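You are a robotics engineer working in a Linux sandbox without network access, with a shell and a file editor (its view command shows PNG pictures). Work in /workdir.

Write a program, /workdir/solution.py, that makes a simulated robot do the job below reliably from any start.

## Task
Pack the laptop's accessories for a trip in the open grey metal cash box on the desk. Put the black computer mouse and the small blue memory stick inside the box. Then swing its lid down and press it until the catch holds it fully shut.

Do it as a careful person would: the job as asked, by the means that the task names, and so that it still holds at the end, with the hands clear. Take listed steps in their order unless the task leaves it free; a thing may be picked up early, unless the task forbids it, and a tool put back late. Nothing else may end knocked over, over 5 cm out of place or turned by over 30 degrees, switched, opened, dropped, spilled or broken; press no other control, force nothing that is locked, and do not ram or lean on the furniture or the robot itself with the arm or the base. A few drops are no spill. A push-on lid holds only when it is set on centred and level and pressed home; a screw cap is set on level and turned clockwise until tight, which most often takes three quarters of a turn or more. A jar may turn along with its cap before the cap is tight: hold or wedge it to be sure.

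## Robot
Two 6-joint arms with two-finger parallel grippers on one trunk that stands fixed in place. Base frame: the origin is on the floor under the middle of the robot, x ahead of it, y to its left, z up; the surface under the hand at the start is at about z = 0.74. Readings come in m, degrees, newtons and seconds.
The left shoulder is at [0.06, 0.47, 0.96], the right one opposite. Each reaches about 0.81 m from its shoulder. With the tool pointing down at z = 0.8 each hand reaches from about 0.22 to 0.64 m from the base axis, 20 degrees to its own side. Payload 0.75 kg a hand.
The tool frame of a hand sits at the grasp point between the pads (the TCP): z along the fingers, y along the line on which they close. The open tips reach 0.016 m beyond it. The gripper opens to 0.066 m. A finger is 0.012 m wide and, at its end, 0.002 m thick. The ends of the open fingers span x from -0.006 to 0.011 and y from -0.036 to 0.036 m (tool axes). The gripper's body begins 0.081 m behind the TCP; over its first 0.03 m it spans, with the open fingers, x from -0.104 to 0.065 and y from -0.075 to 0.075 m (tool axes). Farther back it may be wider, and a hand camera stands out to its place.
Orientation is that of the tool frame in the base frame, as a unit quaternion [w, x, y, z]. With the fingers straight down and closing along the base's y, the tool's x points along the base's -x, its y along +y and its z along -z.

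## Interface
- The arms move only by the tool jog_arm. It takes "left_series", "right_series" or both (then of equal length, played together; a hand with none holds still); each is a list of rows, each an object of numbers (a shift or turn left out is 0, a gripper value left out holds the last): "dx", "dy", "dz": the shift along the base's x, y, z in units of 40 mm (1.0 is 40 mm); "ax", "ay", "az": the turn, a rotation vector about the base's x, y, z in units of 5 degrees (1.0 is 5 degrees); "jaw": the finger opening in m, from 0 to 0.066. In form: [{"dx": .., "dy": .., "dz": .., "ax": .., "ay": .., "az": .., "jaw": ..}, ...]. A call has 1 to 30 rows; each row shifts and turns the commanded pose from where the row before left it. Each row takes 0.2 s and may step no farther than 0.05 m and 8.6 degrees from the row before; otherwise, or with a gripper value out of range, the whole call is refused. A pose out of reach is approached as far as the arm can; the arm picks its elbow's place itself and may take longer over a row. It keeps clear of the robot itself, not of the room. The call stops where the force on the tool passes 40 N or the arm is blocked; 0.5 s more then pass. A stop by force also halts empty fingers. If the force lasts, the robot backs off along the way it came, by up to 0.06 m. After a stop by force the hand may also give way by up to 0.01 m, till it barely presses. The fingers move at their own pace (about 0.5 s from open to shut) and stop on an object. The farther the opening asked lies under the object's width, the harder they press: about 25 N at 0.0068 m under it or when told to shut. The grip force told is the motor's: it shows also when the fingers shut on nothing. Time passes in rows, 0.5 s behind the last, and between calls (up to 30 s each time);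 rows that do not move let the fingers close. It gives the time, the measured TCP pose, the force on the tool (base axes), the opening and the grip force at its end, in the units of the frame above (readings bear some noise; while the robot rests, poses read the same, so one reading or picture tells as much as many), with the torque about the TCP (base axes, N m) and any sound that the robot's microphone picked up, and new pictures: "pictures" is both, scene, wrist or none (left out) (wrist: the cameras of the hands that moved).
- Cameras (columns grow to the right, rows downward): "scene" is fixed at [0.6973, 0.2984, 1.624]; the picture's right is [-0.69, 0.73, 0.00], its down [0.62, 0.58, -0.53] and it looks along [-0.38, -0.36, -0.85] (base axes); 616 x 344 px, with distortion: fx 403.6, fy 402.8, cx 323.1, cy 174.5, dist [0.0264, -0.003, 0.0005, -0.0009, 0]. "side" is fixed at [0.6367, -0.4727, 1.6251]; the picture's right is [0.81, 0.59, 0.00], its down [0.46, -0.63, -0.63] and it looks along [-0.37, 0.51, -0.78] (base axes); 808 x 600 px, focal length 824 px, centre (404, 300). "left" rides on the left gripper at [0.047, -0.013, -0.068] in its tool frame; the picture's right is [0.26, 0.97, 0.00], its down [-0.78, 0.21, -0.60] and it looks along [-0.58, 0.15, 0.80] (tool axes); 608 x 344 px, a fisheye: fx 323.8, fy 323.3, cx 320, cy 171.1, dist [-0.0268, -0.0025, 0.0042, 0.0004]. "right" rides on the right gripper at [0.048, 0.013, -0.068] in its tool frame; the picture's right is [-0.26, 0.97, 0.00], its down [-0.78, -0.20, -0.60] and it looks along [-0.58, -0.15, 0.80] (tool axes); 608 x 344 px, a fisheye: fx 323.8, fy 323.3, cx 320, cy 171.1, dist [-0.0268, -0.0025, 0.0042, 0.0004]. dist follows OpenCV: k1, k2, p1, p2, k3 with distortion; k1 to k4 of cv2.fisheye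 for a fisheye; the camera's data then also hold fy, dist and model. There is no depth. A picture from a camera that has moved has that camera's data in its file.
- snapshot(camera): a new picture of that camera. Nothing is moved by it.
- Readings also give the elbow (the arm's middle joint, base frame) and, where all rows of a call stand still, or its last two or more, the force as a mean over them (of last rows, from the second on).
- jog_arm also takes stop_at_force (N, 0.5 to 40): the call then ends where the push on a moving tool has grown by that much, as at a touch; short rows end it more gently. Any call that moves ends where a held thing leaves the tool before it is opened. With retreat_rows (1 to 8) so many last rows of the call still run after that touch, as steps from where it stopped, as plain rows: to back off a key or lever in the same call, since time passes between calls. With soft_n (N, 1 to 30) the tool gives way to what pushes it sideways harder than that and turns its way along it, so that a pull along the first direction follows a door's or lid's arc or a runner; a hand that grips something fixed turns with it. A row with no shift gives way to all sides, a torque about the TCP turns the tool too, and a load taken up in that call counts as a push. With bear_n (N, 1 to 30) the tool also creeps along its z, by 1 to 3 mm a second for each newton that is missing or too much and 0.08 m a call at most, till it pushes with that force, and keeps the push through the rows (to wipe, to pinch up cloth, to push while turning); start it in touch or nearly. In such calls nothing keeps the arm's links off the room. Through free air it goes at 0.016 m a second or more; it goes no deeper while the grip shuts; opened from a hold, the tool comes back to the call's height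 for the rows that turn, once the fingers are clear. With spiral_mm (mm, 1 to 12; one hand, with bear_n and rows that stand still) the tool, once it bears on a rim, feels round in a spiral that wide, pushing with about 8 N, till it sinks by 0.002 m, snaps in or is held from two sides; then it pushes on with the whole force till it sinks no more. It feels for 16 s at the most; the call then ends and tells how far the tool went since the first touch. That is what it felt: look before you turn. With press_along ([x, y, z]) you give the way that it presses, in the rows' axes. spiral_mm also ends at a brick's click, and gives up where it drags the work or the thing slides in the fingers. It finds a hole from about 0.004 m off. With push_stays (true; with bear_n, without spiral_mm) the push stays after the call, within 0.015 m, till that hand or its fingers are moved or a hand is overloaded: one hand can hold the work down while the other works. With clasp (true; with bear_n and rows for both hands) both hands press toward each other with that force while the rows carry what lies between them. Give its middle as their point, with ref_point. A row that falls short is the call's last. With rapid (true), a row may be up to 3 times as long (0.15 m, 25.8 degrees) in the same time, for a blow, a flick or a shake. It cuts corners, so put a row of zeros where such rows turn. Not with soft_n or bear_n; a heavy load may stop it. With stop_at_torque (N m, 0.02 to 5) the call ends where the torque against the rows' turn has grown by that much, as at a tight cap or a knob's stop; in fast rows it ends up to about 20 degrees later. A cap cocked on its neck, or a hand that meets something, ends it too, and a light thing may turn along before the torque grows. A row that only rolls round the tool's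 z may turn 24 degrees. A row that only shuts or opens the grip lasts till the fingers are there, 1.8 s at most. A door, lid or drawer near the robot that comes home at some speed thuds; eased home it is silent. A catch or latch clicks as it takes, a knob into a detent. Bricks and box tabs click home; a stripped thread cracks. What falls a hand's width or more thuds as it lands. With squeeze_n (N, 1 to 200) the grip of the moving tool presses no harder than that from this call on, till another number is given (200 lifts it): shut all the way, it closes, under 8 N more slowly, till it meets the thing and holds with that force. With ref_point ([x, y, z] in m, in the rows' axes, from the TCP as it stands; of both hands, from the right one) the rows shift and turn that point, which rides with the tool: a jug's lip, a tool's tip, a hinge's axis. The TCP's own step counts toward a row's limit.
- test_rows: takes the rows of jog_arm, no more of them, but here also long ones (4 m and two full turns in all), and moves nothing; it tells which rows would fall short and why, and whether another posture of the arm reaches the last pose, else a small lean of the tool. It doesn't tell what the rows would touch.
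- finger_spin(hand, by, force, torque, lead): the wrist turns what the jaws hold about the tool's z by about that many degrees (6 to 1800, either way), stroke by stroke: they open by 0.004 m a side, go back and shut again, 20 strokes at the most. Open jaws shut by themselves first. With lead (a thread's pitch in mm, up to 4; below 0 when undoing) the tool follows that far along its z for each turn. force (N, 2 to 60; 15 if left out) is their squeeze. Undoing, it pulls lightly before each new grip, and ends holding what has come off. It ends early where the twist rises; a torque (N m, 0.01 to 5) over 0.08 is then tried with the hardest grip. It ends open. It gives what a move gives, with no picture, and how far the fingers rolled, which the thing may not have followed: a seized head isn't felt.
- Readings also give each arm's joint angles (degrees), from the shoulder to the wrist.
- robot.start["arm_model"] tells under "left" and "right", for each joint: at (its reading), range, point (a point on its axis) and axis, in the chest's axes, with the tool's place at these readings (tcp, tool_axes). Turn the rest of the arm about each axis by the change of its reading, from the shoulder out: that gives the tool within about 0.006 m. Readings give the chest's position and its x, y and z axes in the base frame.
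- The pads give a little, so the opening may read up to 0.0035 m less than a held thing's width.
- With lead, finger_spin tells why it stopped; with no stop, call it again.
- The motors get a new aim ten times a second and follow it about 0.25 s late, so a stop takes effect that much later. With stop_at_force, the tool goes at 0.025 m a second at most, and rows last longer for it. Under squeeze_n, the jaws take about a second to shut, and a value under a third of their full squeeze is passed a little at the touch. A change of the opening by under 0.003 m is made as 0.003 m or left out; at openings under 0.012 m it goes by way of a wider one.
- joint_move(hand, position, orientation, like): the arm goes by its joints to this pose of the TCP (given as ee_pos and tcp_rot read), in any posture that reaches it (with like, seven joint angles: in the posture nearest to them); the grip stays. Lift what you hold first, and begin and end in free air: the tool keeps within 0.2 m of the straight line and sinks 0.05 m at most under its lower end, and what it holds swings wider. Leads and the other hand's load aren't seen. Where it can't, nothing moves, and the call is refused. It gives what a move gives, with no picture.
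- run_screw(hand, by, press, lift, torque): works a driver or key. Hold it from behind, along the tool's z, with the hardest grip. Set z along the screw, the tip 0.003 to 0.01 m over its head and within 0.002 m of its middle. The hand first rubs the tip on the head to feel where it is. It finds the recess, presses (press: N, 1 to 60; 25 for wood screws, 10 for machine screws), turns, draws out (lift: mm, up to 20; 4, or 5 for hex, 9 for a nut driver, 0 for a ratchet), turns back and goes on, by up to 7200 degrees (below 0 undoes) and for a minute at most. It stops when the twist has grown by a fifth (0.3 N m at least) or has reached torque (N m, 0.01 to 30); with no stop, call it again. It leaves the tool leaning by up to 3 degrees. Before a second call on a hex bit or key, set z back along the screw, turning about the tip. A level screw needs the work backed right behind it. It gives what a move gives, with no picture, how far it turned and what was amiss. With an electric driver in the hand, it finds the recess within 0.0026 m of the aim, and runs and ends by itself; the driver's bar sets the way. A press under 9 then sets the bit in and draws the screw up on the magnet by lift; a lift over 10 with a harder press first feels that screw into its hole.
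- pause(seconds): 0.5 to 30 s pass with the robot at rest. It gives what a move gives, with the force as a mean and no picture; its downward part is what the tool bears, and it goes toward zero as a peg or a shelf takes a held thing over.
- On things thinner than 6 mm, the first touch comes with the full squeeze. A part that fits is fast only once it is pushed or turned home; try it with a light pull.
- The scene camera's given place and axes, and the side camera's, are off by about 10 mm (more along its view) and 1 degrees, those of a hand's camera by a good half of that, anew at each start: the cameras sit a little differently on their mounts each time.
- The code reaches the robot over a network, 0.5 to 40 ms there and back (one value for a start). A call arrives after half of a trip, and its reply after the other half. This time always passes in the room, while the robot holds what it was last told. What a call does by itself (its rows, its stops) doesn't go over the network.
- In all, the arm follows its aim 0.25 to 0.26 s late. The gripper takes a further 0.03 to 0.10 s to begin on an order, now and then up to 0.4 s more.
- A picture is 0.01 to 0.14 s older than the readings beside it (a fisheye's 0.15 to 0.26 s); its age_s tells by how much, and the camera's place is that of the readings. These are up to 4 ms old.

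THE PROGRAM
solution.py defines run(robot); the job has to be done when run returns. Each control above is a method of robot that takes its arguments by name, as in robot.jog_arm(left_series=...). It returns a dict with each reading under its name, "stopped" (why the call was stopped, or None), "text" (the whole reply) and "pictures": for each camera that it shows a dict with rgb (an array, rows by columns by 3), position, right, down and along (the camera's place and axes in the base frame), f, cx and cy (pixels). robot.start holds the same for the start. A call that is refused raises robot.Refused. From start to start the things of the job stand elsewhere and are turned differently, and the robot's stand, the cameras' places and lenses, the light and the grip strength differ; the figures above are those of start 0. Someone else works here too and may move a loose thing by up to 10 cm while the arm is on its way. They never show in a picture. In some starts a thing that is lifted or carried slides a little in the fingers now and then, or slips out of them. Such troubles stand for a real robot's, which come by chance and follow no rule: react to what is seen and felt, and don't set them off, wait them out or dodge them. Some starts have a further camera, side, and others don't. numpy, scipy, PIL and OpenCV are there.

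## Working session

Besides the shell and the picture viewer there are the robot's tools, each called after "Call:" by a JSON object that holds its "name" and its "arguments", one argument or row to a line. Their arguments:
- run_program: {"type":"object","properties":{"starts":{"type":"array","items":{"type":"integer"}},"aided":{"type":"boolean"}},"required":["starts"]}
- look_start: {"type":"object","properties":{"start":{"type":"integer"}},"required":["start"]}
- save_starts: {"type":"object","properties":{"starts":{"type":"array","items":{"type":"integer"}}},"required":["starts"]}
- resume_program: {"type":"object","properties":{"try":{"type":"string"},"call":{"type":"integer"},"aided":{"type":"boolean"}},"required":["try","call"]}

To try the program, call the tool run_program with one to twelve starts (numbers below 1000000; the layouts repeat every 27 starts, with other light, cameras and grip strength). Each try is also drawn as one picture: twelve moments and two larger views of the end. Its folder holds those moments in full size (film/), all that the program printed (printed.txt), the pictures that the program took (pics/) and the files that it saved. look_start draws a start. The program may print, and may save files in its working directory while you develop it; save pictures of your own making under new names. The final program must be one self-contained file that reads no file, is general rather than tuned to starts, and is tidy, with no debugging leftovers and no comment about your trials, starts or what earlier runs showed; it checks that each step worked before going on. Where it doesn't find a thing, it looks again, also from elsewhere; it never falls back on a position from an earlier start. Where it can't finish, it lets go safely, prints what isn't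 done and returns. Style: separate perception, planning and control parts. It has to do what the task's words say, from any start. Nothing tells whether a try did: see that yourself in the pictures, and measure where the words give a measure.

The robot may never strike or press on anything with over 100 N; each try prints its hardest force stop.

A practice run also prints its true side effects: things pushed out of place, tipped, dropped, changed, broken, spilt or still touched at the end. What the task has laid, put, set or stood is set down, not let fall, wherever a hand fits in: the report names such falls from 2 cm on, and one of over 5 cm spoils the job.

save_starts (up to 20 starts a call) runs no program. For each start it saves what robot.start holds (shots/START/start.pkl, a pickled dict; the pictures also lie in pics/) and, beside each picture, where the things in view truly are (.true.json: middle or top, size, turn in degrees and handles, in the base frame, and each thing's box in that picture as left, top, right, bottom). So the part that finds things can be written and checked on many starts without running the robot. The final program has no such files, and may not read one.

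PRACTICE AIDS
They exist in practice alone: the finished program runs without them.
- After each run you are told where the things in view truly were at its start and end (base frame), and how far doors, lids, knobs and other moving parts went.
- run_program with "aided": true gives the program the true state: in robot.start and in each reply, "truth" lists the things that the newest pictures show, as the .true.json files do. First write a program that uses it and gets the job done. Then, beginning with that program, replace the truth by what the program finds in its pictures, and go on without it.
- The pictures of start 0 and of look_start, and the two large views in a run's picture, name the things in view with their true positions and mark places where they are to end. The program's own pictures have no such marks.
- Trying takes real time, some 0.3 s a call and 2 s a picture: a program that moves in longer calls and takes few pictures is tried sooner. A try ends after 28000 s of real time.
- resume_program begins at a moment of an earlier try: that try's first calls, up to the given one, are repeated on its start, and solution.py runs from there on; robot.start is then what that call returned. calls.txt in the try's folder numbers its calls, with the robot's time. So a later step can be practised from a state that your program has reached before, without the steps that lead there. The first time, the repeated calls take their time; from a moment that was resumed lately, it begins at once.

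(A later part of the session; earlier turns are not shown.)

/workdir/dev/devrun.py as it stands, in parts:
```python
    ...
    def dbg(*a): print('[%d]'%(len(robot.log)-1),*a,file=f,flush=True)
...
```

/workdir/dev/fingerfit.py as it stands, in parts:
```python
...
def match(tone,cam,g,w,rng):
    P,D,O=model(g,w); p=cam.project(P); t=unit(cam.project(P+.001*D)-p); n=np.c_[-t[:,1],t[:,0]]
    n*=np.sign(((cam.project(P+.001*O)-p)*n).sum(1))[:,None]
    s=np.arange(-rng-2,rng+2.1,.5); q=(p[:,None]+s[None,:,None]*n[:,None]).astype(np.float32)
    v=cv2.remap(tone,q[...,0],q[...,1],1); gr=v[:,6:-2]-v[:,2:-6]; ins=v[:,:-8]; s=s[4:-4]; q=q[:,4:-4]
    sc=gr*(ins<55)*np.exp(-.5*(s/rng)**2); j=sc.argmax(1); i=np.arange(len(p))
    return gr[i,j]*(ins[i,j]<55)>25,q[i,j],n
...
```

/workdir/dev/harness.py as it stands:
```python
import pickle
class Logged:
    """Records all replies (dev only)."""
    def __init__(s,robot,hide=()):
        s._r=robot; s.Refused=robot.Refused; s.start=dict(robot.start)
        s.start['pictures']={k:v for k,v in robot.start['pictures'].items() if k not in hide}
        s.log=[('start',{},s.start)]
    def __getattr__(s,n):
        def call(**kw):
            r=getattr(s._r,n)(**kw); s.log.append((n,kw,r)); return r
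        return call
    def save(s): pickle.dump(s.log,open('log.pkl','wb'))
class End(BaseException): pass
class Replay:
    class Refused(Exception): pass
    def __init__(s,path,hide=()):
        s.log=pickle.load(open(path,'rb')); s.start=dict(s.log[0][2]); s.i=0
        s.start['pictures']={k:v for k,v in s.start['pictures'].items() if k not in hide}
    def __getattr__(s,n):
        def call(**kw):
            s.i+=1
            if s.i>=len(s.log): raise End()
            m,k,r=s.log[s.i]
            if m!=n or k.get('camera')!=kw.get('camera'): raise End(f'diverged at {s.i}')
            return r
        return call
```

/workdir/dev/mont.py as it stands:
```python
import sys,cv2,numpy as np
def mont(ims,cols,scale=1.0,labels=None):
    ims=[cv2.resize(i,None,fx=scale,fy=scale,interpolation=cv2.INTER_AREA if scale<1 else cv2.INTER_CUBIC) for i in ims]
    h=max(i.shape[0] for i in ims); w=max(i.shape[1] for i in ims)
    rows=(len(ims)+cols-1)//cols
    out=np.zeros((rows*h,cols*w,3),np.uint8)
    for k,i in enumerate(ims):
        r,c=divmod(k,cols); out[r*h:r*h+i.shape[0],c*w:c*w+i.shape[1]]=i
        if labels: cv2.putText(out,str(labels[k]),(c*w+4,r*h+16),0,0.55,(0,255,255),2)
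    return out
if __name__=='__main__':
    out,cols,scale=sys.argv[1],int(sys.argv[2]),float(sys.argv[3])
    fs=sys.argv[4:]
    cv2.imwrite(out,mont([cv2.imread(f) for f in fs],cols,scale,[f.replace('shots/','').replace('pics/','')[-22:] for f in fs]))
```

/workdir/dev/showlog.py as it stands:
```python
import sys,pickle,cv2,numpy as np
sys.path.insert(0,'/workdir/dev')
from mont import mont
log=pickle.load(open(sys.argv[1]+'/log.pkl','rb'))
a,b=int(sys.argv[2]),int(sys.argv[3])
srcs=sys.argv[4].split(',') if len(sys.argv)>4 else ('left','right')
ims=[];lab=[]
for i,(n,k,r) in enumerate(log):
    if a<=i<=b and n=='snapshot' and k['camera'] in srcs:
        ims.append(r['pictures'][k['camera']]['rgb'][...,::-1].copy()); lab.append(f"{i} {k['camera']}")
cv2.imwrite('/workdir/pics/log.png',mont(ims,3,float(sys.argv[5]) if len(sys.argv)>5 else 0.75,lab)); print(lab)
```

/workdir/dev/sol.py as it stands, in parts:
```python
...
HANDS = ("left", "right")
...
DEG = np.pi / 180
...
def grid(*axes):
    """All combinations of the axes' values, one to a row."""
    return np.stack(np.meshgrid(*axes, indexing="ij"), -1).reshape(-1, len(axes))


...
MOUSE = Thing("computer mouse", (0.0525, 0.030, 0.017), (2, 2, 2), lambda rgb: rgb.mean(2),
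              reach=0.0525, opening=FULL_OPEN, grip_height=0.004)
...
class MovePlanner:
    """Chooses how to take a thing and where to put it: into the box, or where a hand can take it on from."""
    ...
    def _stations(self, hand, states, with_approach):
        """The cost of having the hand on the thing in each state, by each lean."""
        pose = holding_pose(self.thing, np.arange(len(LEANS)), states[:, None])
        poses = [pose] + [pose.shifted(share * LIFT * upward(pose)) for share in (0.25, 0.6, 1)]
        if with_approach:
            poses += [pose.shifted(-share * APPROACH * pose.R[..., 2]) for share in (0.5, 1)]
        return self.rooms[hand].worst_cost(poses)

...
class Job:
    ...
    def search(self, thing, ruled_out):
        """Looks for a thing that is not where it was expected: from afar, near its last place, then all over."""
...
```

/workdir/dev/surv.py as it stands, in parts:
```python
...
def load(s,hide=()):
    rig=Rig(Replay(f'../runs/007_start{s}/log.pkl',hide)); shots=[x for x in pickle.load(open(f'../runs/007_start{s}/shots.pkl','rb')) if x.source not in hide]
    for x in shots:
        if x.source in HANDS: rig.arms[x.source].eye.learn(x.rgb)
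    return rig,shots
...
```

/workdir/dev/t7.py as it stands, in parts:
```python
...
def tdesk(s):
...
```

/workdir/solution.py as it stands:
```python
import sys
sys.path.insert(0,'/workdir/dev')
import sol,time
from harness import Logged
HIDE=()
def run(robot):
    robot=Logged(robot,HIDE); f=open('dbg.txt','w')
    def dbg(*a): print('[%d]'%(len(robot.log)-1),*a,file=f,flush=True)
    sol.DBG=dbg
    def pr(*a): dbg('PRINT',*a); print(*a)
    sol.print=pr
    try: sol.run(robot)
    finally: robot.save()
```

View /workdir/pics/log.png

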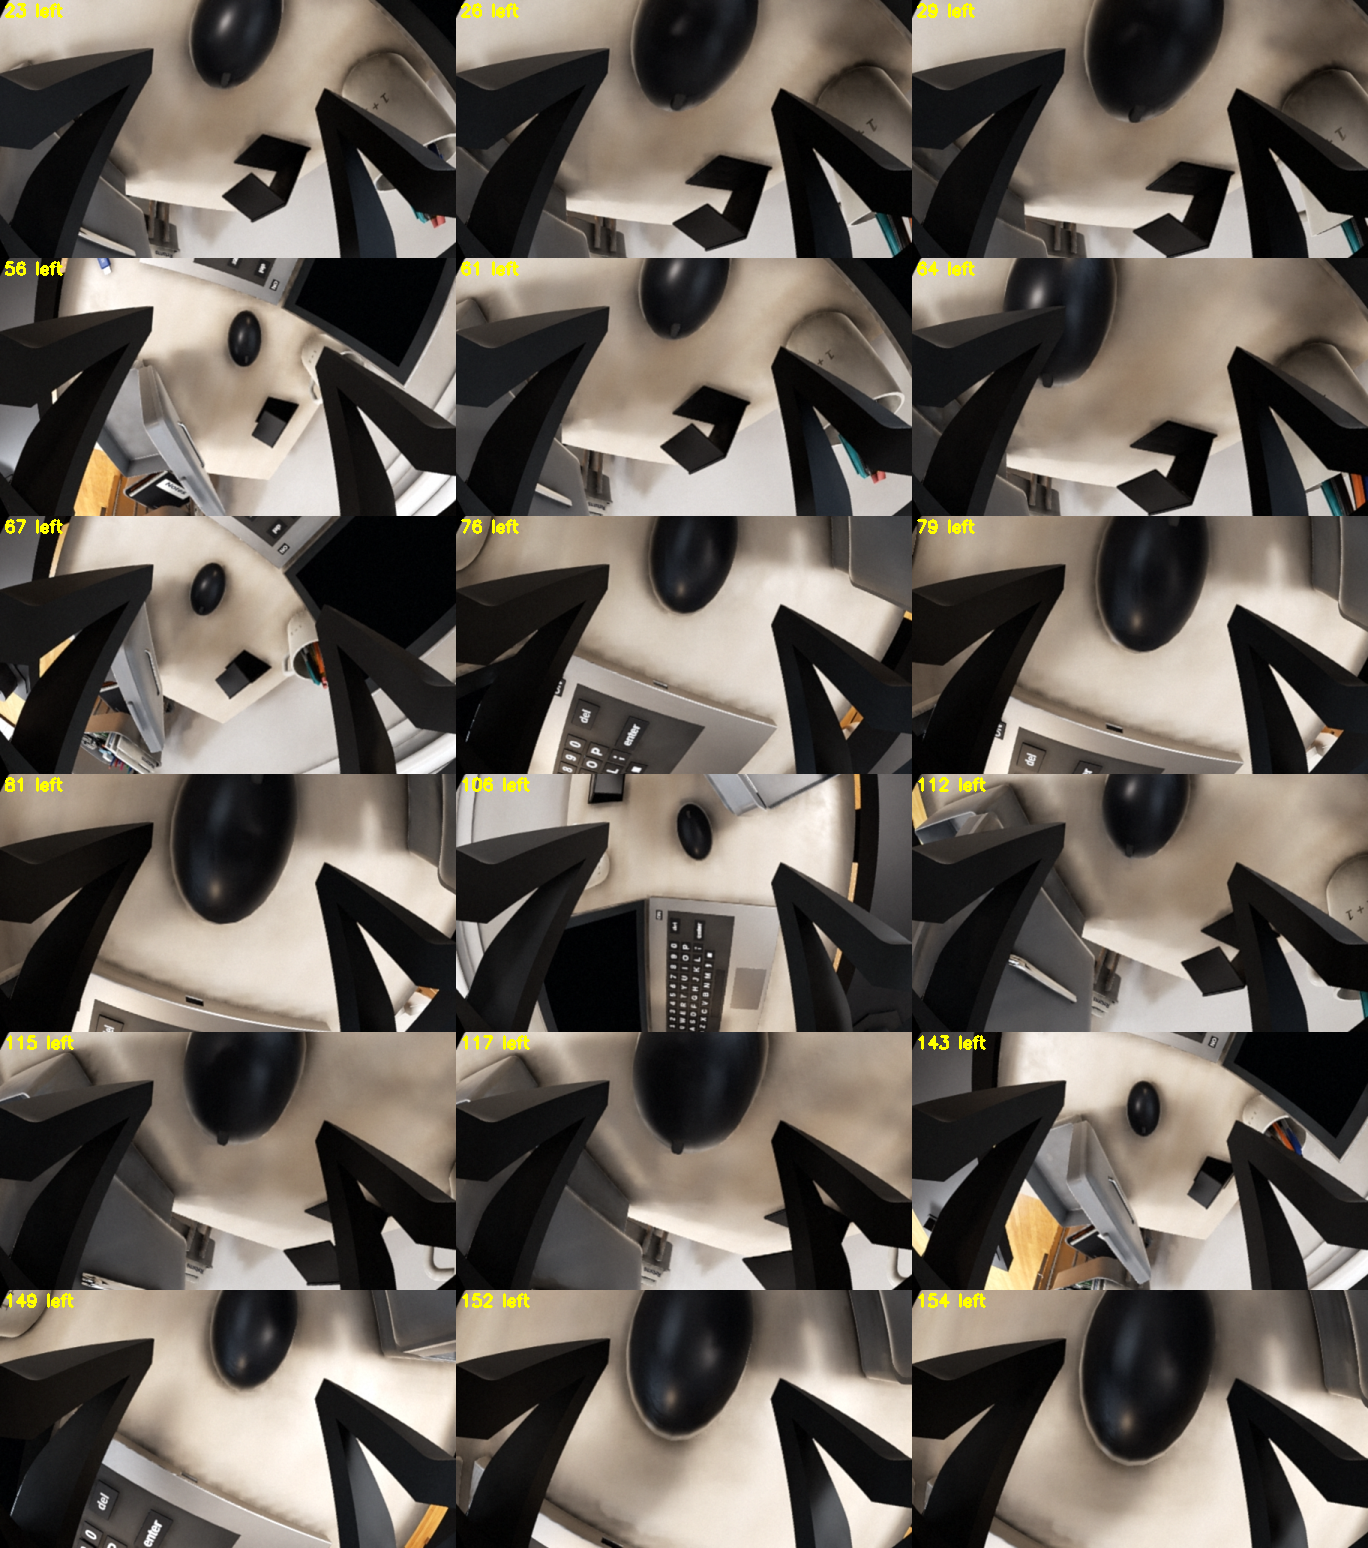

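```bash
cd /workdir && for s in 64 76 78 55; do echo == $s; grep -v "feel left\|back left\|box check\|survey\|plan_press\|force on" runs/009_start$s/dbg.txt | cut -c1-110; done; python - <<'EOF'
import pickle,numpy as np
log=pickle.load(open('/workdir/runs/009_start59/log.pkl','rb'))
for a,b in((39,53),(89,102),(128,140),(158,168)):
  for i in range(a,b):
    n,k,r=log[i]
    if n!='jog_arm': continue
    rows=k['left_series']; d=np.sum([[x.get(c,0) for c in('dx','dy','dz')] for x in rows],0)*40
    print(i,len(rows),d.round(1),(np.array(r['left_ee_pos'])*1e3).round(1),r['left_gripper_width'],r['left_grasp_force'],r['left_ft_force'],rows[0].get('jaw',''))
  print()
EOF
```

```text
== 64
[19] computer mouse [0.422 0.054 2.632 0.   ] left [8. 9.] 331
[23]   close [  2.1 -10.1   0.9 -10.9] support 1.00
[27]   close [ 2.1  2.4 -0.1 -9. ] support 0.94
[29]   close [ 1.1 -0.2 -0.  -9.1] support 1.00
[42]   touch short 1.4
[48]   grip 0.0572
[49]  to [0.395 0.08  1.047 0.   ] relay
[66]   rests short 6.5 0.0536
[70]   close [ 1.  -0.5 -3.  -5.3] support 0.97
[70] computer mouse [0.396 0.08  0.995 0.   ] left [32.  0.] 57
[73]   close [ -0.5  -5.1   0.4 -10.5] support 0.97
[77]   close [-2.4  2.1 -0.9 -8.1] support 1.00
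[79]   close [-1.1  0.2  0.3 -9.8] support 1.00
[86]   touch short 3.7
[93]   grip 0.059
[94]  to [ 3.330e-01 -1.350e-01  8.724e+00  4.000e-03] in box
[114]   rests short -1.2 0.059
[118]   close [ 8.1 -7.6  2.6 -4. ] support 1.00
[118] memory stick [0.324 0.051 2.438 0.   ] right [16.  9.] 140
[129]   close [-1.1 -0.7  0.5 -1.7] support 1.00
[133]   close [-0.2 -0.9  0.  -3.9] support 1.00
[136]   close [ 1.1  1.8 -0.4 -1.3] support 1.00
[145]   touch short 1.5
[153]   grip 0.0173
[154]  to [ 4.090e-01 -2.310e-01  7.938e+00  4.000e-03] in box
[173]   rests short -2.2 0.0173
[177]   close [-0.  -1.3  1.1  0.3] support 1.00
[183] plan_swing left [0.451 0.032 0.949] [-0.   -0.41 -0.91]
[191]   swung 1 [-0. -5.  0.]
[242] PRINT Not done, since the catch was not heard to hold the lid: the lid is not shut.
== 76
[19] computer mouse [0.558 0.123 2.721 0.   ] left [-16.  -9.] 336
[23]   close [ 3.9  8.2  5.5 -8.7] support 0.89
[31] computer mouse [0.482 0.101 2.713 0.   ] left [0. 9.] 335
[34]   close [ 1.8 -1.4  1.2 -7.4] support 0.92
[37]   close [ 0.4  2.2  0.8 -5.7] support 0.92
[39]   close [ 0.6  0.6  0.1 -7.1] support 0.94
[48]   touch short 1.3
[56]   grip 0.0564
[57]  to [ 0.277 -0.079  0.596  0.004] in box
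[76]   rests short 10.7 0.0543
[80]   close [ 2.2  1.3  1.2 -3. ] support 0.86
[80] memory stick [0.402 0.127 1.969 0.   ] left [32.  0.] 113
[86]   close [7.2 4.5 2.9 1.9] support 1.00
[89]   close [-1.1  1.2  0.   0.2] support 1.00
[91]   close [0.2 0.2 0.  1.1] support 1.00
[100]   touch short -1.8
[102]   grip 0.017
[103]  to [0.52  0.03  1.571 0.   ] relay
[119]   rests short 5.1 0.017
[123]   close [-0.9 -1.   1.4  5.3] support 1.00
[123] memory stick [0.519 0.029 1.595 0.   ] right [32. -9.] 271
[130]   close [  2.7  -0.6  -0.1 -10.2] support 1.00
[133]   close [-3.8 -1.2 -0.4 -9.1] support 1.00
[135]   close [-1.   1.7 -0.  -9.6] support 1.00
[148]   touch short 1.8
[151]   grip 0.017
[152]  to [ 3.820e-01 -7.100e-02  4.785e+00  4.000e-03] in box
[174]   rests short -4.9 0.017
[178]   close [ 4.8 -1.9 -5.9  0. ] support 1.00
[185] plan_swing left [0.308 0.129 0.948] [-0.   -0.41 -0.91]
[192]   swung 1 [-0. -5. -2.]
[242] PRINT Not done, since the catch was not heard to hold the lid: the lid is not shut.
== 78
[19] computer mouse [ 0.429  0.033 -0.116  0.   ] right [-16.  -9.] -7
[23]   close [ 0.1  8.9  2.4 -6. ] support 0.89
[33] computer mouse [ 0.356  0.019 -0.122  0.   ] right [-8.  0.] -7
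[38]   close [ -2.3   8.2   0.6 -10.1] support 0.83
[41]   close [-0.5 -1.2 -1.5 -8.1] support 0.92
[44]   close [ 0.2 -1.5 -0.1 -6.4] support 0.92
[60]   touch short -1.9
[68]   grip 0.0586
[69]  to [ 4.370e-01 -2.370e-01  5.801e+00  4.000e-03] in box
[89]   rests short 0.5 0.0586
[93]   close [ 1.7 -5.7  5.6 -4. ] support 0.78
[93] memory stick [0.264 0.089 1.039 0.   ] right [-8. -9.] 60
[97]   close [-3.7  9.   0.8 -7.8] support 1.00
[100]   close [ 0.6 -0.5 -0.1 -6.9] support 1.00
[102]   close [ 0.1 -1.   0.1 -9.1] support 1.00
[114]   touch short 6.2
[122]   grip 0.0173
[123]  to [ 3.940e-01 -1.410e-01  7.372e+00  4.000e-03] in box
[146]   rests short -2.1 0.0171
[150]   close [ 0.   0.3  0.6 -0.2] support 1.00
[155] plan_swing right [ 0.606 -0.138  0.95 ] [ 0.41 -0.   -0.91]
[162]   swung 1 [ 1.  2. 13.]
[208] PRINT Not done, since the catch was not heard to hold the lid: the lid is not shut.
== 55
[19] computer mouse [0.533 0.163 1.297 0.   ] left [24.  0.] 74
[23]   close [  5.   -5.1  -0.5 -11.8] support 0.92
[26]   close [ 0.3 -0.9  0.2 -8.4] support 0.97
[28]   close [-1.  -0.9  0.2 -8.5] support 1.00
[41]   touch short 2.9
[49]   grip 0.0588
[50]  to [ 4.100e-01 -6.100e-02  7.977e+00  4.000e-03] in box
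[67]   rests short 3.5 0.0588
[71]   close [ -1.3 -10.9   4.3  -5.1] support 1.00
[71] memory stick [0.348 0.16  1.98  0.   ] left [16.  0.] 293
[77]   close [ 2.5 -4.3  1.3 -3.1] support 1.00
[81]   close [ 33.7 -90.5   0.3  -7.4] support 1.00
[81] memory stick [0.384 0.065 5.15  0.   ] left [24.  0.] 475
[85]   close [0.4 0.7 0.5 0.8] support 1.00
[88]   close [-2.5  2.3  0.2 -2.5] support 1.00
[90]   close [ 0.6  0.2 -0.1 -2.1] support 1.00
[99]   touch short 0.9
[102]   grip 0.0168
[103]  to [ 4.930e-01 -2.700e-02  8.239e+00  4.000e-03] in box
[119]   rests short 3.9 0.0168
[123]   close [ 2.8 -4.4  0.2  4.4] support 1.00
[134] plan_swing right [ 0.527 -0.235  0.948] [ 0.    0.41 -0.91]
[141]   swung 1 [ 2.  3. -1.]
[158]   pressed 0 10.3 [3.4, -3.4, 24.4]
[168]   lid [array([0.68, 0.51, 0.67]), array([0.37, 0.38])]
[168] PRINT Done: the mouse and the memory stick are in the box and its lid is shut.
39 1 [ 1.3 -0.5 -2.7] [520.7 112.3 765.2] 0.066 0.2 [-15.1, 10.9, 4.7] 
40 1 [ 0.7 -0.7 -2.8] [521.7 111.7 762.3] 0.066 0.0 [-14.9, 11.6, 5.1] 
41 1 [ 0.5 -0.8 -2.8] [522.2 111.4 761.9] 0.066 0.1 [-16.6, 13.5, 9.9] 
42 1 [ 0.2 -0.7 -2.9] [522.6 110.8 761.8] 0.066 0.1 [-18.5, 15.0, 13.1] 
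43 1 [-0.  -0.3 -3.1] [523.6 110.2 761.8] 0.066 0.0 [-14.2, 12.0, 14.5] 
44 1 [-2.   2.3  9.3] [523.5 110.2 761.8] 0.066 0.1 [13.4, -8.3, 4.8] 
45 1 [-1.   1.2  4.7] [523.2 110.5 761.8] 0.0652 0.1 [18.1, -13.7, -1.1] 
46 1 [-1.   1.1  4.6] [520.1 112.4 761.7] 0.0656 0.1 [13.2, -10.5, -5.9] 
47 1 [-0.8  0.9  3.7] [518.4 113.7 761.6] 0.0658 0.0 [16.4, -13.2, -6.9] 
48 1 [-0.7  0.8  3.1] [516.  115.5 761.5] 0.066 0.1 [17.6, -14.1, -7.9] 
49 1 [-0.5  0.6  2.3] [514.7 116.6 761.6] 0.066 0.1 [16.4, -12.8, -8.4] 
50 1 [-0.4  0.5  1.9] [513.7 117.1 763.7] 0.066 0.0 [17.2, -12.8, -8.1] 
51 2 [0. 0. 0.] [514.8 118.2 767.5] 0.0544 20.2 [15.8, -12.2, -4.6] 0.0
52 7 [-10.9  -2.8  74.1] [510.4 117.7 801.2] 0.0 15.5 [-0.6, -0.3, 0.4] 

89 1 [-1.4 -2.8 -8.5] [477.7  88.1 762.5] 0.066 0.0 [-9.7, 7.8, 5.4] 
90 1 [ 0.2 -2.  -2.5] [477.3  85.8 758.1] 0.066 0.1 [-16.8, 13.7, 4.5] 
91 1 [ 0.2 -1.5 -2.7] [478.5  84.4 757.7] 0.0658 0.1 [-17.4, 13.1, 4.8] 
92 1 [-0.7 -0.7 -2.9] [478.8  84.3 757.6] 0.0656 0.0 [-16.2, 15.6, 9.8] 
93 1 [-0.9 -0.6 -2.9] [479.3  84.4 757.5] 0.0648 0.1 [-17.9, 17.1, 13.6] 
94 2 [ 1.   4.4 13.6] [478.7  84.6 757.5] 0.0658 0.1 [11.7, -9.0, -0.9] 
95 1 [0.3 1.5 4.7] [477.6  85.3 757.5] 0.066 0.2 [17.7, -13.5, -4.6] 
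96 1 [0.3 1.5 4.6] [475.4  87.2 757.8] 0.066 0.1 [16.8, -13.4, -5.9] 
97 1 [0.3 1.3 3.9] [474.2  89.4 758. ] 0.066 0.0 [16.7, -14.3, -8.3] 
98 1 [0.2 1.  3.2] [473.8  91.5 759.2] 0.066 0.1 [17.3, -13.9, -8.7] 
99 1 [0.1 0.6 1.9] [473.8  92.1 762. ] 0.066 0.0 [15.3, -11.4, -9.1] 
100 2 [0. 0. 0.] [473.4  93.1 763.7] 0.0528 19.4 [8.5, -6.9, -0.4] 0.0
101 7 [10.9  2.9 74.1] [477.1  94.1 791.6] 0.0 14.8 [7.3, -5.0, 0.7] 

128 1 [ 0.4 -1.  -2.9] [474.9  65.2 758.8] 0.066 0.0 [-15.2, 13.2, 5.0] 
129 1 [-0.  -1.5 -2.6] [476.4  64.2 758.7] 0.0656 0.0 [-15.5, 14.9, 7.9] 
130 1 [-1.1 -0.9 -2.8] [476.9  63.8 758.6] 0.0652 0.1 [-16.1, 16.2, 11.5] 
131 1 [-1.5 -0.7 -2.9] [478.   63.3 758.4] 0.0648 0.0 [-6.5, 9.4, 12.9] 
132 2 [ 0.8  5.7 12.1] [476.6  63.9 758.2] 0.066 0.1 [18.8, -14.3, -1.2] 
133 1 [0.3 2.1 4.5] [474.9  65.5 758.5] 0.066 0.1 [14.3, -12.9, -4.1] 
134 1 [0.2 1.8 3.7] [472.6  67.5 758.8] 0.066 0.1 [14.5, -12.4, -6.2] 
135 1 [0.2 1.3 2.8] [471.4  69.7 759. ] 0.066 0.1 [16.1, -13.3, -6.6] 
136 1 [0.1 0.9 1.9] [471.   70.9 758.9] 0.066 0.1 [15.0, -12.5, -7.8] 
137 1 [0.1 0.9 1.8] [470.9  72.8 759.2] 0.066 0.0 [14.6, -13.6, -9.4] 
138 2 [0. 0. 0.] [472.   73.8 762.1] 0.0568 19.9 [10.6, -8.8, 0.1] 0.0
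139 7 [10.6  1.8 74.2] [480.8  76.6 826.3] 0.0 14.9 [-4.6, 3.7, -0.5] 

158 1 [-0.  -2.  -2.3] [459.   66.  752.5] 0.0656 0.0 [-8.6, 8.1, 6.9] 
159 1 [ 0.2 -1.7 -2.5] [460.5  64.6 752.7] 0.0656 0.6 [-12.9, 11.8, 6.4] 
160 1 [-0.8 -1.  -3.1] [460.7  64.3 752.7] 0.0656 0.0 [-10.8, 14.1, 13.2] 
161 1 [-0.9 -0.9 -3.2] [461.7  63.1 752.8] 0.066 0.7 [-15.7, 18.4, 16.3] 
162 2 [-2.   7.4 12.3] [458.9  65.  752.2] 0.0652 0.1 [13.9, -12.5, -4.2] 
163 1 [-0.6  2.1  3.5] [456.3  67.5 752.2] 0.0652 0.0 [13.4, -12.2, -4.4] 
164 1 [-0.3  1.3  2.1] [454.8  69.  752.3] 0.0654 0.0 [12.3, -11.8, -6.2] 
165 1 [-0.3  1.   1.7] [453.5  70.  752.1] 0.0654 0.1 [11.8, -12.2, -8.0] 
166 2 [0. 0. 0.] [452.6  71.5 752. ] 0.0588 20.5 [8.1, -7.7, -1.0] 0.0
167 7 [ 0.  0. 75.] [449.3  74.5 814.7] 0.0588 19.5 [-1.0, -0.2, -10.1] 
```

```bash
cd /workdir
cat dev/t7.py; cat dev/truth.py | head -40
```

```text
from surv import *
from truth import start
class R: pass
r=R(); r.start=start(0); rig=Rig(r); M={h:a.model for h,a in rig.arms.items()}
EN={2:[.557,.242],22:[.457,.242],13:[.507,.342],16:[.507,.292]}
def tdesk(s):
    T=truth(s); d=Desk(); d.box=tspot(s); d.explored=True
    e=None
    for ss in (s,s+27):
        if ss<40 and 'laptop enter key' in truth(ss): e=np.array(truth(ss)['laptop enter key']['centre'][:2])
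    if e is None: e=np.array(EN.get(s,[.507,.292]))
    for sh,o in zip(BYSTANDERS,([-.022,.12],[.227,-.104],[.195,-.267])): d.bystanders[sh]=np.r_[e+o,-np.pi/2]
    for th in(MOUSE,STICK): d.things[th]=np.r_[T[th.name]['centre'][:2],T[th.name]['yaw']*DEG,0]; d.stood_on.append(d.things[th][:2])
    return d
if __name__=='__main__':
  for s in map(int,sys.argv[1:]) if len(sys.argv)>1 else range(27):
    d=tdesk(s); line=''; t0=time.time()
    for th in(MOUSE,STICK):
        line+=' | '+th.name[-5:]
        for k in range(3):
            P=MovePlanner(M,d,th,[]); G=P.grasps(d.things[th],[])
            if not G: line+=' NONE'; break
            g=G[0]; st=d.things[th].copy(); st[2]=g.yaw; to=P.destination(g)
            c1=P._stations(g.hand,st[None],True)[0,g.lean]; c2=P._stations(g.hand,to[None],False)[0,g.lean]
            A,B=holding_pose(th,g.lean,st),holding_pose(th,g.lean,to); m=M[g.hand]
            path=plan_path(Room(m,loaded_spheres(th,g.lean),P.obstacles),m.joints(A.shifted(LIFT*upward(A))),m.joints(B.shifted(LIFT*upward(B))),True)
            d.things[th]=to; line+=' %s(%d,%d) %.1f/%.1f z%s'%(g.hand[0],*np.round(LEANS[g.lean]/DEG),c1,c2,'XX' if path is None else '%.2f'%m.pose(path).p[:,2].max())
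            if d.is_packed(th): break
    for f in(plan_swing,plan_press):
        b=f(M,d); line+=' | '+('NONE' if b is None else '%s %d sl%d'%(b[0][0],np.arccos(-b[1][0].R[2,2])/DEG+.5,min(M[b[0]].slack(M[b[0]].joints(p)) for p in b[1])/DEG))
    print(s,line,'%.0fs'%(time.time()-t0),flush=True)
import json,glob,pickle,numpy as np
def truth(s):
    T={}
    for f in glob.glob(f'/workdir/shots/{s}/pics/*.true.json'):
        for t in json.load(open(f))['things']:
            n=t['name']
            if n=='cash box' and 'top' in t: n='floor'
            T.setdefault(n,t)
    return T
def start(s): return pickle.load(open(f'/workdir/shots/{s}/start.pkl','rb'))
if __name__=='__main__':
    for s in range(40):
        T=truth(s); d=start(s)
        m,k,b,l=T.get('computer mouse'),T.get('memory stick'),T.get('cash box'),T.get('cash box lid')
        print(s,'M',m['centre'],m['size'],m['yaw'],'S',k['centre'],k['size'],k['yaw'],'B',b['centre'],b['size'],b['yaw'],'piv',l['pivot'],l['now'],l['handles'])
    for s in range(40):
        T=truth(s); d=start(s)
        print(s,list(d['pictures']),d['pictures']['scene']['position'],d['pictures'].get('side',{}).get('position'),d['left_ee_pos'],d['right_ee_pos'],d['chest position'],T['floor']['size'],[n for n in T if n not in('computer mouse','memory stick','cash box','cash box lid','floor') and 'key' not in n])
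```

```bash
cd /workdir/dev && cat > t8.py <<'EOF'
from t7 import *
import sol
sol.LEANS=grid(np.arange(-40, 41, 8), [-9,-4.5, 0,4.5, 9]) * DEG
L=sol.LEANS
for s in map(int,sys.argv[1:]):
    d=tdesk(s); P=MovePlanner(M,d,MOUSE,[]); st=d.things[MOUSE]+np.array([[0,0,0,0],[0,0,np.pi,0]])
    line=''
    for roll in (0,4.5,9):
        sel=np.isclose(np.abs(L[:,1]),roll*DEG); best=(1e9,)
        for h in HANDS:
            c=P._stations(h,st,True); t=c+0.5*(L[:,0]/(30*DEG))**2+P.onward[h].min(0); t[:,~sel]=1e8
            i=np.unravel_index(t.argmin(),t.shape)
            if t[i]<best[0]: best=(t[i],c[i],h[0],L[i[1],0]/DEG,'relay' if P.states[np.argmin(P.onward[h][:,i[1]])][3]==0 else 'box')
        line+=' | %5.1f pick %5.1f %s %3d %5s'%best
    print(s,line,flush=True)
EOF
(python t8.py $(seq 0 13) > /tmp/a.txt &  python t8.py $(seq 14 26) > /tmp/b.txt; wait); cat /tmp/a.txt /tmp/b.txt
```

```text
0  |   4.5 pick   1.2 l -16 relay |   3.8 pick   0.6 l  -8 relay |   3.4 pick   0.2 l  -8 relay
1  |   0.9 pick   0.1 l  24   box |   0.9 pick   0.0 l  16   box |   0.7 pick   0.0 l  16   box
2  |   2.4 pick   0.9 l  32   box |   1.7 pick   0.5 l  24   box |   1.5 pick   0.4 l  24   box
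3  |   0.5 pick   0.0 l -16   box |   0.4 pick   0.0 l  -8   box |   0.3 pick   0.0 l  -8   box
4  |   1.3 pick   0.6 r -24   box |   1.1 pick   0.5 r -24   box |   1.1 pick   0.5 r -24   box
5  |   2.0 pick   0.6 l  -8   box |   1.2 pick   0.3 l  -8   box |   0.8 pick   0.2 l  -8   box
6  |   3.0 pick   2.1 l  16   box |   2.1 pick   1.4 l -16   box |   1.8 pick   1.1 l -16   box
7  |   2.1 pick   0.4 l  32   box |   2.0 pick   0.6 l  32   box |   2.0 pick   0.1 l  -8 relay
8  |   2.7 pick   1.3 l  24   box |   2.3 pick   0.9 l  24   box |   1.9 pick   0.5 l  24   box
9  |   1.2 pick   0.5 l -16   box |   0.7 pick   0.1 l -16   box |   0.6 pick   0.1 l -16   box
10  | 100.2 pick 100.0 r  -8   box | 100.2 pick 100.0 r   0   box |   8.2 pick   3.9 l   8 relay
11  |   0.7 pick   0.0 l -16   box |   0.6 pick   0.1 l -16   box |   0.7 pick   0.0 l  16   box
12  |   1.5 pick   0.6 r -32   box |   1.2 pick   0.6 r -24   box |   0.9 pick   0.3 r -24   box
13  |   0.5 pick   0.1 l  16   box |   0.4 pick   0.0 l  -8   box |   0.3 pick   0.0 l  -8   box
14  |   2.0 pick   0.1 l   0 relay |   1.4 pick   0.5 r  32   box |   1.1 pick   0.2 r  32   box
15  |   1.7 pick   0.1 l  -8 relay |   1.7 pick   0.1 l   0 relay |   1.5 pick   0.9 r  24   box
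16  |   0.4 pick   0.0 l  -8   box |   0.3 pick   0.0 l  -8   box |   0.3 pick   0.0 l  -8   box
17  |   1.6 pick   0.2 l  24   box |   1.3 pick   0.1 l  24   box |   1.2 pick   0.1 l  16   box
18  |   0.5 pick   0.1 l -16   box |   0.5 pick   0.0 l -16   box |   0.5 pick   0.0 l   8   box
19  |   1.0 pick   0.0 l  24   box |   1.0 pick   0.0 l  24   box |   0.9 pick   0.0 l -16   box
20  |   0.8 pick   0.2 l -16   box |   0.7 pick   0.1 l -16   box |   0.7 pick   0.0 l -16   box
21  |   1.5 pick   0.0 l  -8 relay |   1.5 pick   0.0 l  -8 relay |   0.5 pick   0.4 r   0   box
22  |  14.1 pick  11.5 l -24   box |   7.3 pick   6.0 l -16   box |   4.3 pick   3.4 l  -8   box
23  |   1.7 pick   0.2 l  -8 relay |   1.6 pick   0.1 l   8 relay |   1.6 pick   0.1 l   8 relay
24  |   1.5 pick   0.1 l  -8 relay |   0.9 pick   0.3 r -24   box |   0.5 pick   0.2 r -16   box
25  |   0.5 pick   0.0 l -16   box |   0.5 pick   0.0 l -16   box |   0.5 pick   0.0 l   8   box
26  |   0.5 pick   0.1 l -16   box |   0.4 pick   0.2 l  -8   box |   0.3 pick   0.1 l  -8   box
```

```bash
cd /workdir && cat > dev/feelstat.py <<'EOF'
import re,sys,glob,numpy as np
for d in sorted(sum([glob.glob(a) for a in sys.argv[1:]],[])):
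    seq=[];out=[]
    for l in list(open(d+'/dbg.txt'))+['']:
        m=re.search(r'feel left (\S+) step (\S+) moved (\S+) trail (\S+) side .* F \[(.*)\]',l)
        if m: seq.append([float(x) for x in m.groups()[:4]]+[float(m.group(5).split(',')[2])]); continue
        if seq:
            a=np.array(seq); rem=np.cumsum(a[::-1,2])[::-1]-a[:,2]; free=None; worst=0
            for (left,step,moved,trail,fz),r in zip(a,rem):
                if moved>.75*step: free=trail
                if r>3 and free is not None: worst=max(worst,trail-free)
            fr=a[rem>3]
            out.append('%.1f/%.0f..%.0f|%.0f..%.0f>%.0f'%(worst,fr[:,3].min(),fr[:,3].max(),fr[:,4].min(),fr[:,4].max(),a[-1,4]) if len(fr) else '-'); seq=[]
    print(d[-8:],' '.join(out))
EOF
python dev/feelstat.py 'runs/009*' 'runs/008*'
```

```text
8_start3 0.0/4..5|5..6>16 3.1/-0..4|2..5>10 0.0/6..7|5..6>16 2.5/-0..4|4..5>10 2.6/0..4|4..6>10
_start54 0.9/6..7|4..6>14 4.1/-2..5|3..6>8 0.0/1..3|5..5>10 0.0/4..8|4..6>11 0.0/10..10|6..6>24 0.0/-3..7|1..7>20 0.0/-3..6|2..6>17
_start55 1.7/2..5|5..5>13 0.0/-4..3|4..4>6 0.0/4..5|5..7>19 4.0/-5..0|3..5>5 0.0/3..4|5..6>12
_start59 0.0/2..3|3..5>14 0.0/7..8|3..5>14 0.0/5..7|4..6>13 0.0/6..7|5..6>16 0.0/4..9|4..5>5 0.0/14..15|4..5>26 0.0/5..13|-0..6>18 0.0/-0..0|4..6>12 2.4/-8..6|-2..6>16 0.0/4..6|5..6>29 0.0/-4..8|1..6>20 0.0/-5..7|-1..7>24
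_start64 0.0/-4..6|1..5>14 0.0/4..7|2..6>11 0.0/9..10|5..5>15 5.6/-3..4|3..5>10 2.7/-3..1|3..5>16 1.3/1..3|4..6>19 0.0/2..4|4..7>24 0.0/-2..6|1..7>25 0.0/-1..6|1..7>23
_start76 0.9/2..6|4..5>17 0.0/-18..3|-5..4>10 0.0/8..9|8..8>25 2.4/1..6|3..6>9 0.0/2..2|4..7>11 0.0/-5..7|0..7>13 0.0/6..7|5..6>21 0.0/-4..8|-1..6>20 0.0/-5..7|0..6>22
_start78 2.0/-13..2|-2..5>14 0.0/-9..5|-4..6>17 0.0/-1..4|4..5>15 1.9/-8..6|-0..6>15 0.0/6..7|6..7>21 0.0/-4..7|-1..7>22 0.0/-5..7|-0..7>28
```

```bash
cd /workdir && python - <<'EOF'
import pickle,glob,re,collections
C=collections.Counter()
for d in sorted(glob.glob('/workdir/runs/*/log.pkl')):
    try: log=pickle.load(open(d,'rb'))
    except Exception as e: continue
    for e in log:
        r=e[-1]
        if isinstance(r,dict) and 'text' in r:
            t=r['text'].split('\n')[0]
            C[re.sub(r'-?\d+\.?\d*','#',t)[:260]]+=1
for k,v in C.most_common(): print(v,k)
log=pickle.load(open('/workdir/runs/009_start54/log.pkl','rb'))
print(log[40][2]['text']); print([k for k in log[40][2]])
EOF
grep -il "short" runs/*/printed.txt
```

```text
1598 clock: #
409 taken
clock: 89.9
left_ee_pos: [0.4587, 0.1375, 0.7784]
left_tcp_rot: [-0.229, -0.625, 0.738, -0.11]
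left_ft_force: [-13.5, 8.2, 6.3]
left_ft_torque: [0.17, 0.3, -0.23]
left_gripper_width: 0.0659
left_grasp_force: 0.0
left_joint angles: [29.0, 45.9, 0.0, 79.5, 35.5, 57.4, 89.1]
left_elbow: [0.2851, 0.3461, 1.1259]
right_ee_pos: [0.2003, -0.6398, 1.0921]
right_tcp_rot: [0.003, 0.423, 0.906, 0.003]
right_ft_force: [1.6, -1.7, -0.5]
right_ft_torque: [0.01, 0.03, -0.02]
right_gripper_width: 0.0659
right_grasp_force: 0.1
right_joint angles: [-50.9, -25.9, 0.0, 109.0, 0.5, 96.9, -0.8]
right_elbow: [0.0109, -0.4099, 1.256]
left joints allow a turn about the tool's z of: [260.0, -80.0]
chest position: [-0.0001, -0.0001, 0.9601]
chest axes: [[1.0, 0.0, 0.0], [0.0, 1.0, 0.0], [0.0, 0.0, 1.0]]
['stopped', 'text', 'clock', 'left_ee_pos', 'left_tcp_rot', 'left_ft_force', 'left_ft_torque', 'left_gripper_width', 'left_grasp_force', 'left_joint angles', 'left_elbow', 'right_ee_pos', 'right_tcp_rot', 'right_ft_force', 'right_ft_torque', 'right_gripper_width', 'right_grasp_force', 'right_joint angles', 'right_elbow', "left joints allow a turn about the tool's z of", 'chest position', 'chest axes', 'pictures']
runs/003_start0/printed.txt
```

```bash
cd /workdir && grep -i "short" runs/003_start0/printed.txt | cut -c1-400 | head -5; python - <<'EOF'
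import pickle,glob,re,collections
C=collections.Counter()
for d in sorted(glob.glob('/workdir/runs/*/log.pkl')):
    try: log=pickle.load(open(d,'rb'))
    except Exception as e: continue
    for e in log:
        r=e[-1]
        if isinstance(r,dict) and 'text' in r:
            for t in r['text'].split('\n'):
                if not re.match(r'(left_|right_|chest|clock|taken)',t): C[re.sub(r'-?\d+\.?\d*','#',t)[:260]]+=1
for k,v in C.most_common(): print(v,k)
EOF
```

```text
{'stopped': None, 'text': 'left hand would fall short: row 2 (row 2: joint 2 at its end (1 is at the shoulder); short by 0.12 m and 0.0 degrees; no clear posture reaches the last pose from here)', 'left hand would fall short': 'row 2 (row 2: joint 2 at its end (1 is at the shoulder); short by 0.12 m and 0.0 degrees; no clear posture reaches the last pose from here)', 'truth': [{'name': 'computer m
823 left joints allow a turn about the tool's z of: [#, #]
753 right joints allow a turn about the tool's z of: [#, #]
152 stops so far: #, the hardest at # N
15 stopped in row # (right hand): the force on the tool passed its limit at # N (the readings are from after the stop); the commanded pose is now the measured one
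8 heard: click
3 stopped in row # (left hand): the held thing left the tool; the commanded pose is now the measured one
```

```bash
cd /workdir && ls runs/004_start0 runs/003_start0; grep -i "fell\|reach\|short" runs/004_start0/printed.txt runs/005*/printed.txt runs/006*/printed.txt | cut -c1-300 | head; grep -o "'text': '[^']*short[^']*'" runs/003_start0/printed.txt | cut -c1-330 | sort | uniq | head; grep -n -i "short" runs/003_start0/printed.txt | cut -c1-200 | tail -4
```

```text
runs/003_start0:
calls.txt
film
film.png
pics
printed.txt
solution.py

runs/004_start0:
calls.txt
film
film.png
log.pkl
pics
printed.txt
solution.py
'text': 'left hand would fall short: row 2 (row 2: joint 2 at its end (1 is at the shoulder); short by 0.12 m and 0.0 degrees; no clear posture reaches the last pose from here)'
48:{'stopped': None, 'text': 'left hand would fall short: row 2 (row 2: joint 2 at its end (1 is at the shoulder); short by 0.12 m and 0.0 degrees; no clear posture reaches the last pose from here)', 
```

```bash
cd /workdir && cat runs/003_start0/solution.py | head -60; cut -c1-170 runs/003_start0/printed.txt | sed -n 49,80p; grep -n "def \|short" dev/lib.py | head -30
```

```text
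import sys,os
def run(robot):
    print(os.getcwd(),os.listdir('.'),os.path.exists('/workdir/dev'))
    print([a for a in dir(robot) if not a.startswith('_')])
    r=robot.jog_arm(left_series=[{'dx':0.}]); print(r['text']); print(r.keys())
    for i in range(3):
        r=robot.jog_arm(left_series=[{'dx':0.}]); print(r['left_ee_pos'],r['clock'])
    for i in range(6):
        r=robot.jog_arm(left_series=[{'dx':0.05}]); print('2mm',r['left_ee_pos'],r['clock'])
    for i in range(6):
        r=robot.jog_arm(left_series=[{'dx':-0.05}]); print('-2mm',r['left_ee_pos'],r['clock'])
    for i in range(3):
        r=robot.jog_arm(left_series=[{'dx':1.0}]); print('40mm',r['left_ee_pos'],r['left_tcp_rot'],r['left_ft_force'],r['clock'])
    for i in range(3):
        r=robot.jog_arm(left_series=[{'dx':-1.0}]); print('-40mm',r['left_ee_pos'],r['left_tcp_rot'],r['left_ft_force'],r['clock'])
    r=robot.snapshot(camera='left'); print(r.keys(), r['text'])
    print(robot.test_rows(left_series=[{'dx':5.0,'dz':-7.0},{'dx':5.0}]))
    print(r.get('truth'))
[{'name': 'computer mouse', 'centre': [0.542, 0.091, 0.757], 'size': [0.105, 0.06, 0.034], 'yaw': 85.0, 'tilt': 0, 'foot_top_z': [0.74, 0.774]}, {'name': 'cash box', 'top
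3:def q2R(q): return Rot.from_quat([q[1],q[2],q[3],q[0]]).as_matrix()
4:def R2q(R):
6:def rv(v): return Rot.from_rotvec(v).as_matrix()
8:def ori(yaw=0,pitch=0,roll=0):
10:def project(cam,P):
25:    def __init__(s,robot):
28:    def pose(s,h): return np.array(s.last[h+'_ee_pos']),q2R(s.last[h+'_tcp_rot'])
29:    def keep(s,r,tag):
31:    def go(s,h,p,R=None,jaw=None,step=.03,ang=6,hold=0,tag='',**kw):
47:    def snap(s,c,tag=''):
49:    def save(s): pickle.dump([('start',s.r.start)]+s.log,open('log.pkl','wb'))
```

```bash
cd /workdir && cat > solution.py <<'EOF'
def run(robot):
    def show(tag,r): print(tag,r['stopped'],r['left_ee_pos'],[l for l in r['text'].split('\n') if not l.startswith(('left_','right_','chest','clock'))][:3])
    show('out',robot.jog_arm(left_series=[{'dx':1.0}]*8))
    show('rest',robot.jog_arm(left_series=[{'dx':0.0}]*2))
    show('back',robot.jog_arm(left_series=[{'dx':-1.0}]))
    show('back',robot.jog_arm(left_series=[{'dx':-1.0}]))
    show('out',robot.jog_arm(left_series=[{'dx':1.0},{'dx':1.0},{'dx':0.25}]))
    show('back',robot.jog_arm(left_series=[{'dx':-1.0}]))
    try: robot.jog_arm(left_series=[{'dx':-2.0}])
    except robot.Refused as e: print('refused',e)
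EOF
```

```text
(no output)
```

Call:
{"name": "run_program", "arguments": {
  "starts": [0],
  "aided": true
}}

```text
start 0: the program ran to its end; ended at 6 s after 7 calls; force stops 0; side effects: none; picture: runs/010_start0/film.png
truly, at the start (base frame, m): computer mouse middle [0.542, 0.091, 0.757], turned 85.0 degrees; cash box top [0.389, -0.156, 0.744], turned -18.0 degrees; memory stick middle [0.235, 0.067, 0.744], turned 132.0 degrees; cash box lid middle [0.43, -0.032, 0.874], turned to 105.0 degrees (shut 0.0, open 105.0); cash box middle [0.389, -0.156, 0.766], turned -18.0 degrees; laptop enter key middle [0.457, 0.242, 0.757], slid to -0.0 (shut 0.0, open 0.001); laptop period key middle [0.434, 0.288, 0.757], slid to -0.0 (shut 0.0, open 0.001); laptop delete key middle [0.502, 0.238, 0.757], slid to -0.0 (shut 0.0, open 0.001); laptop semicolon key middle [0.457, 0.277, 0.757], slid to -0.0 (shut 0.0, open 0.001)
truly, at the end (base frame, m): computer mouse middle [0.542, 0.091, 0.757], turned 85.0 degrees; cash box top [0.389, -0.156, 0.744], turned -18.0 degrees; memory stick middle [0.235, 0.067, 0.744], turned 132.0 degrees; cash box lid middle [0.43, -0.032, 0.874], turned to 105.0 degrees (shut 0.0, open 105.0); cash box middle [0.389, -0.156, 0.766], turned -18.0 degrees; laptop enter key middle [0.457, 0.242, 0.757], slid to -0.0 (shut 0.0, open 0.001); laptop period key middle [0.434, 0.288, 0.757], slid to -0.0 (shut 0.0, open 0.001); laptop semicolon key middle [0.457, 0.277, 0.757], slid to -0.0 (shut 0.0, open 0.001); laptop delete key middle [0.502, 0.238, 0.757], slid to -0.0 (shut 0.0, open 0.001); laptop power button middle [0.532, 0.22, 0.757], slid to -0.0 (shut 0.0, open 0.001); laptop p key middle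 [0.479, 0.277, 0.757], slid to -0.0 (shut 0.0, open 0.001); laptop comma key middle [0.434, 0.311, 0.757], slid to -0.0 (shut 0.0, open 0.001); laptop l key middle [0.457, 0.299, 0.757], slid to -0.0 (shut 0.0, open 0.001)
truly, parts that move: cash box lid turns from 0 (shut) to 105 (open) degrees: 105 at the start, 105 to 105 on the way, 105 at the end; laptop enter key slides from 0 (shut) to 1 (open) mm: -0 at the start, -0 to -0 on the way, -0 at the end; laptop period key slides from 0 (shut) to 1 (open) mm: -0 at the start, -0 to -0 on the way, -0 at the end; laptop delete key slides from 0 (shut) to 1 (open) mm: -0 at the start, -0 to -0 on the way, -0 at the end; laptop semicolon key slides from 0 (shut) to 1 (open) mm: -0 at the start, -0 to -0 on the way, -0 at the end; laptop power button slides from 0 (shut) to 1 (open) mm: -0 at the start, -0 to -0 on the way, -0 at the end; laptop p key slides from 0 (shut) to 1 (open) mm: -0 at the start, -0 to -0 on the way, -0 at the end; laptop comma key slides from 0 (shut) to 1 (open) mm: -0 at the start, -0 to -0 on the way, -0 at the end
out None [0.3138, 0.0276, 1.0829] ['left hand out of reach, approached as far as the arm can: row 1 (row 1: joint 5 at its end (1 is at the shoulder); short by 0.016 m and 0.0 degrees)', "left joints allow a turn about the tool's z of: [230.0, -110.0]"]
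rest None [0.3138, 0.0277, 1.0826] ["left joints allow a turn about the tool's z of: [230.0, -110.0]"]
back None [0.2777, 0.0263, 1.0768] ["left joints allow a turn about the tool's z of: [230.0, -110.0]"]
back None [0.2363, 0.0277, 1.0728] ["left joints allow a turn about the tool's z of: [240.0, -100.0]"]
out None [0.3154, 0.0307, 1.0836] ['left hand out of reach, approached as far as the arm can: row 3 (row 3: joint 5 at its end (1 is at the shoulder); short by 0.006 m and 0.0 degrees)', "left joints allow a turn about the tool's z of: [230.0, -110.0]"]
back None [0.2786, 0.0288, 1.0733] ["left joints allow a turn about the tool's z of: [230.0, -110.0]"]
refused row 1 steps farther than a row can; nothing moved
```

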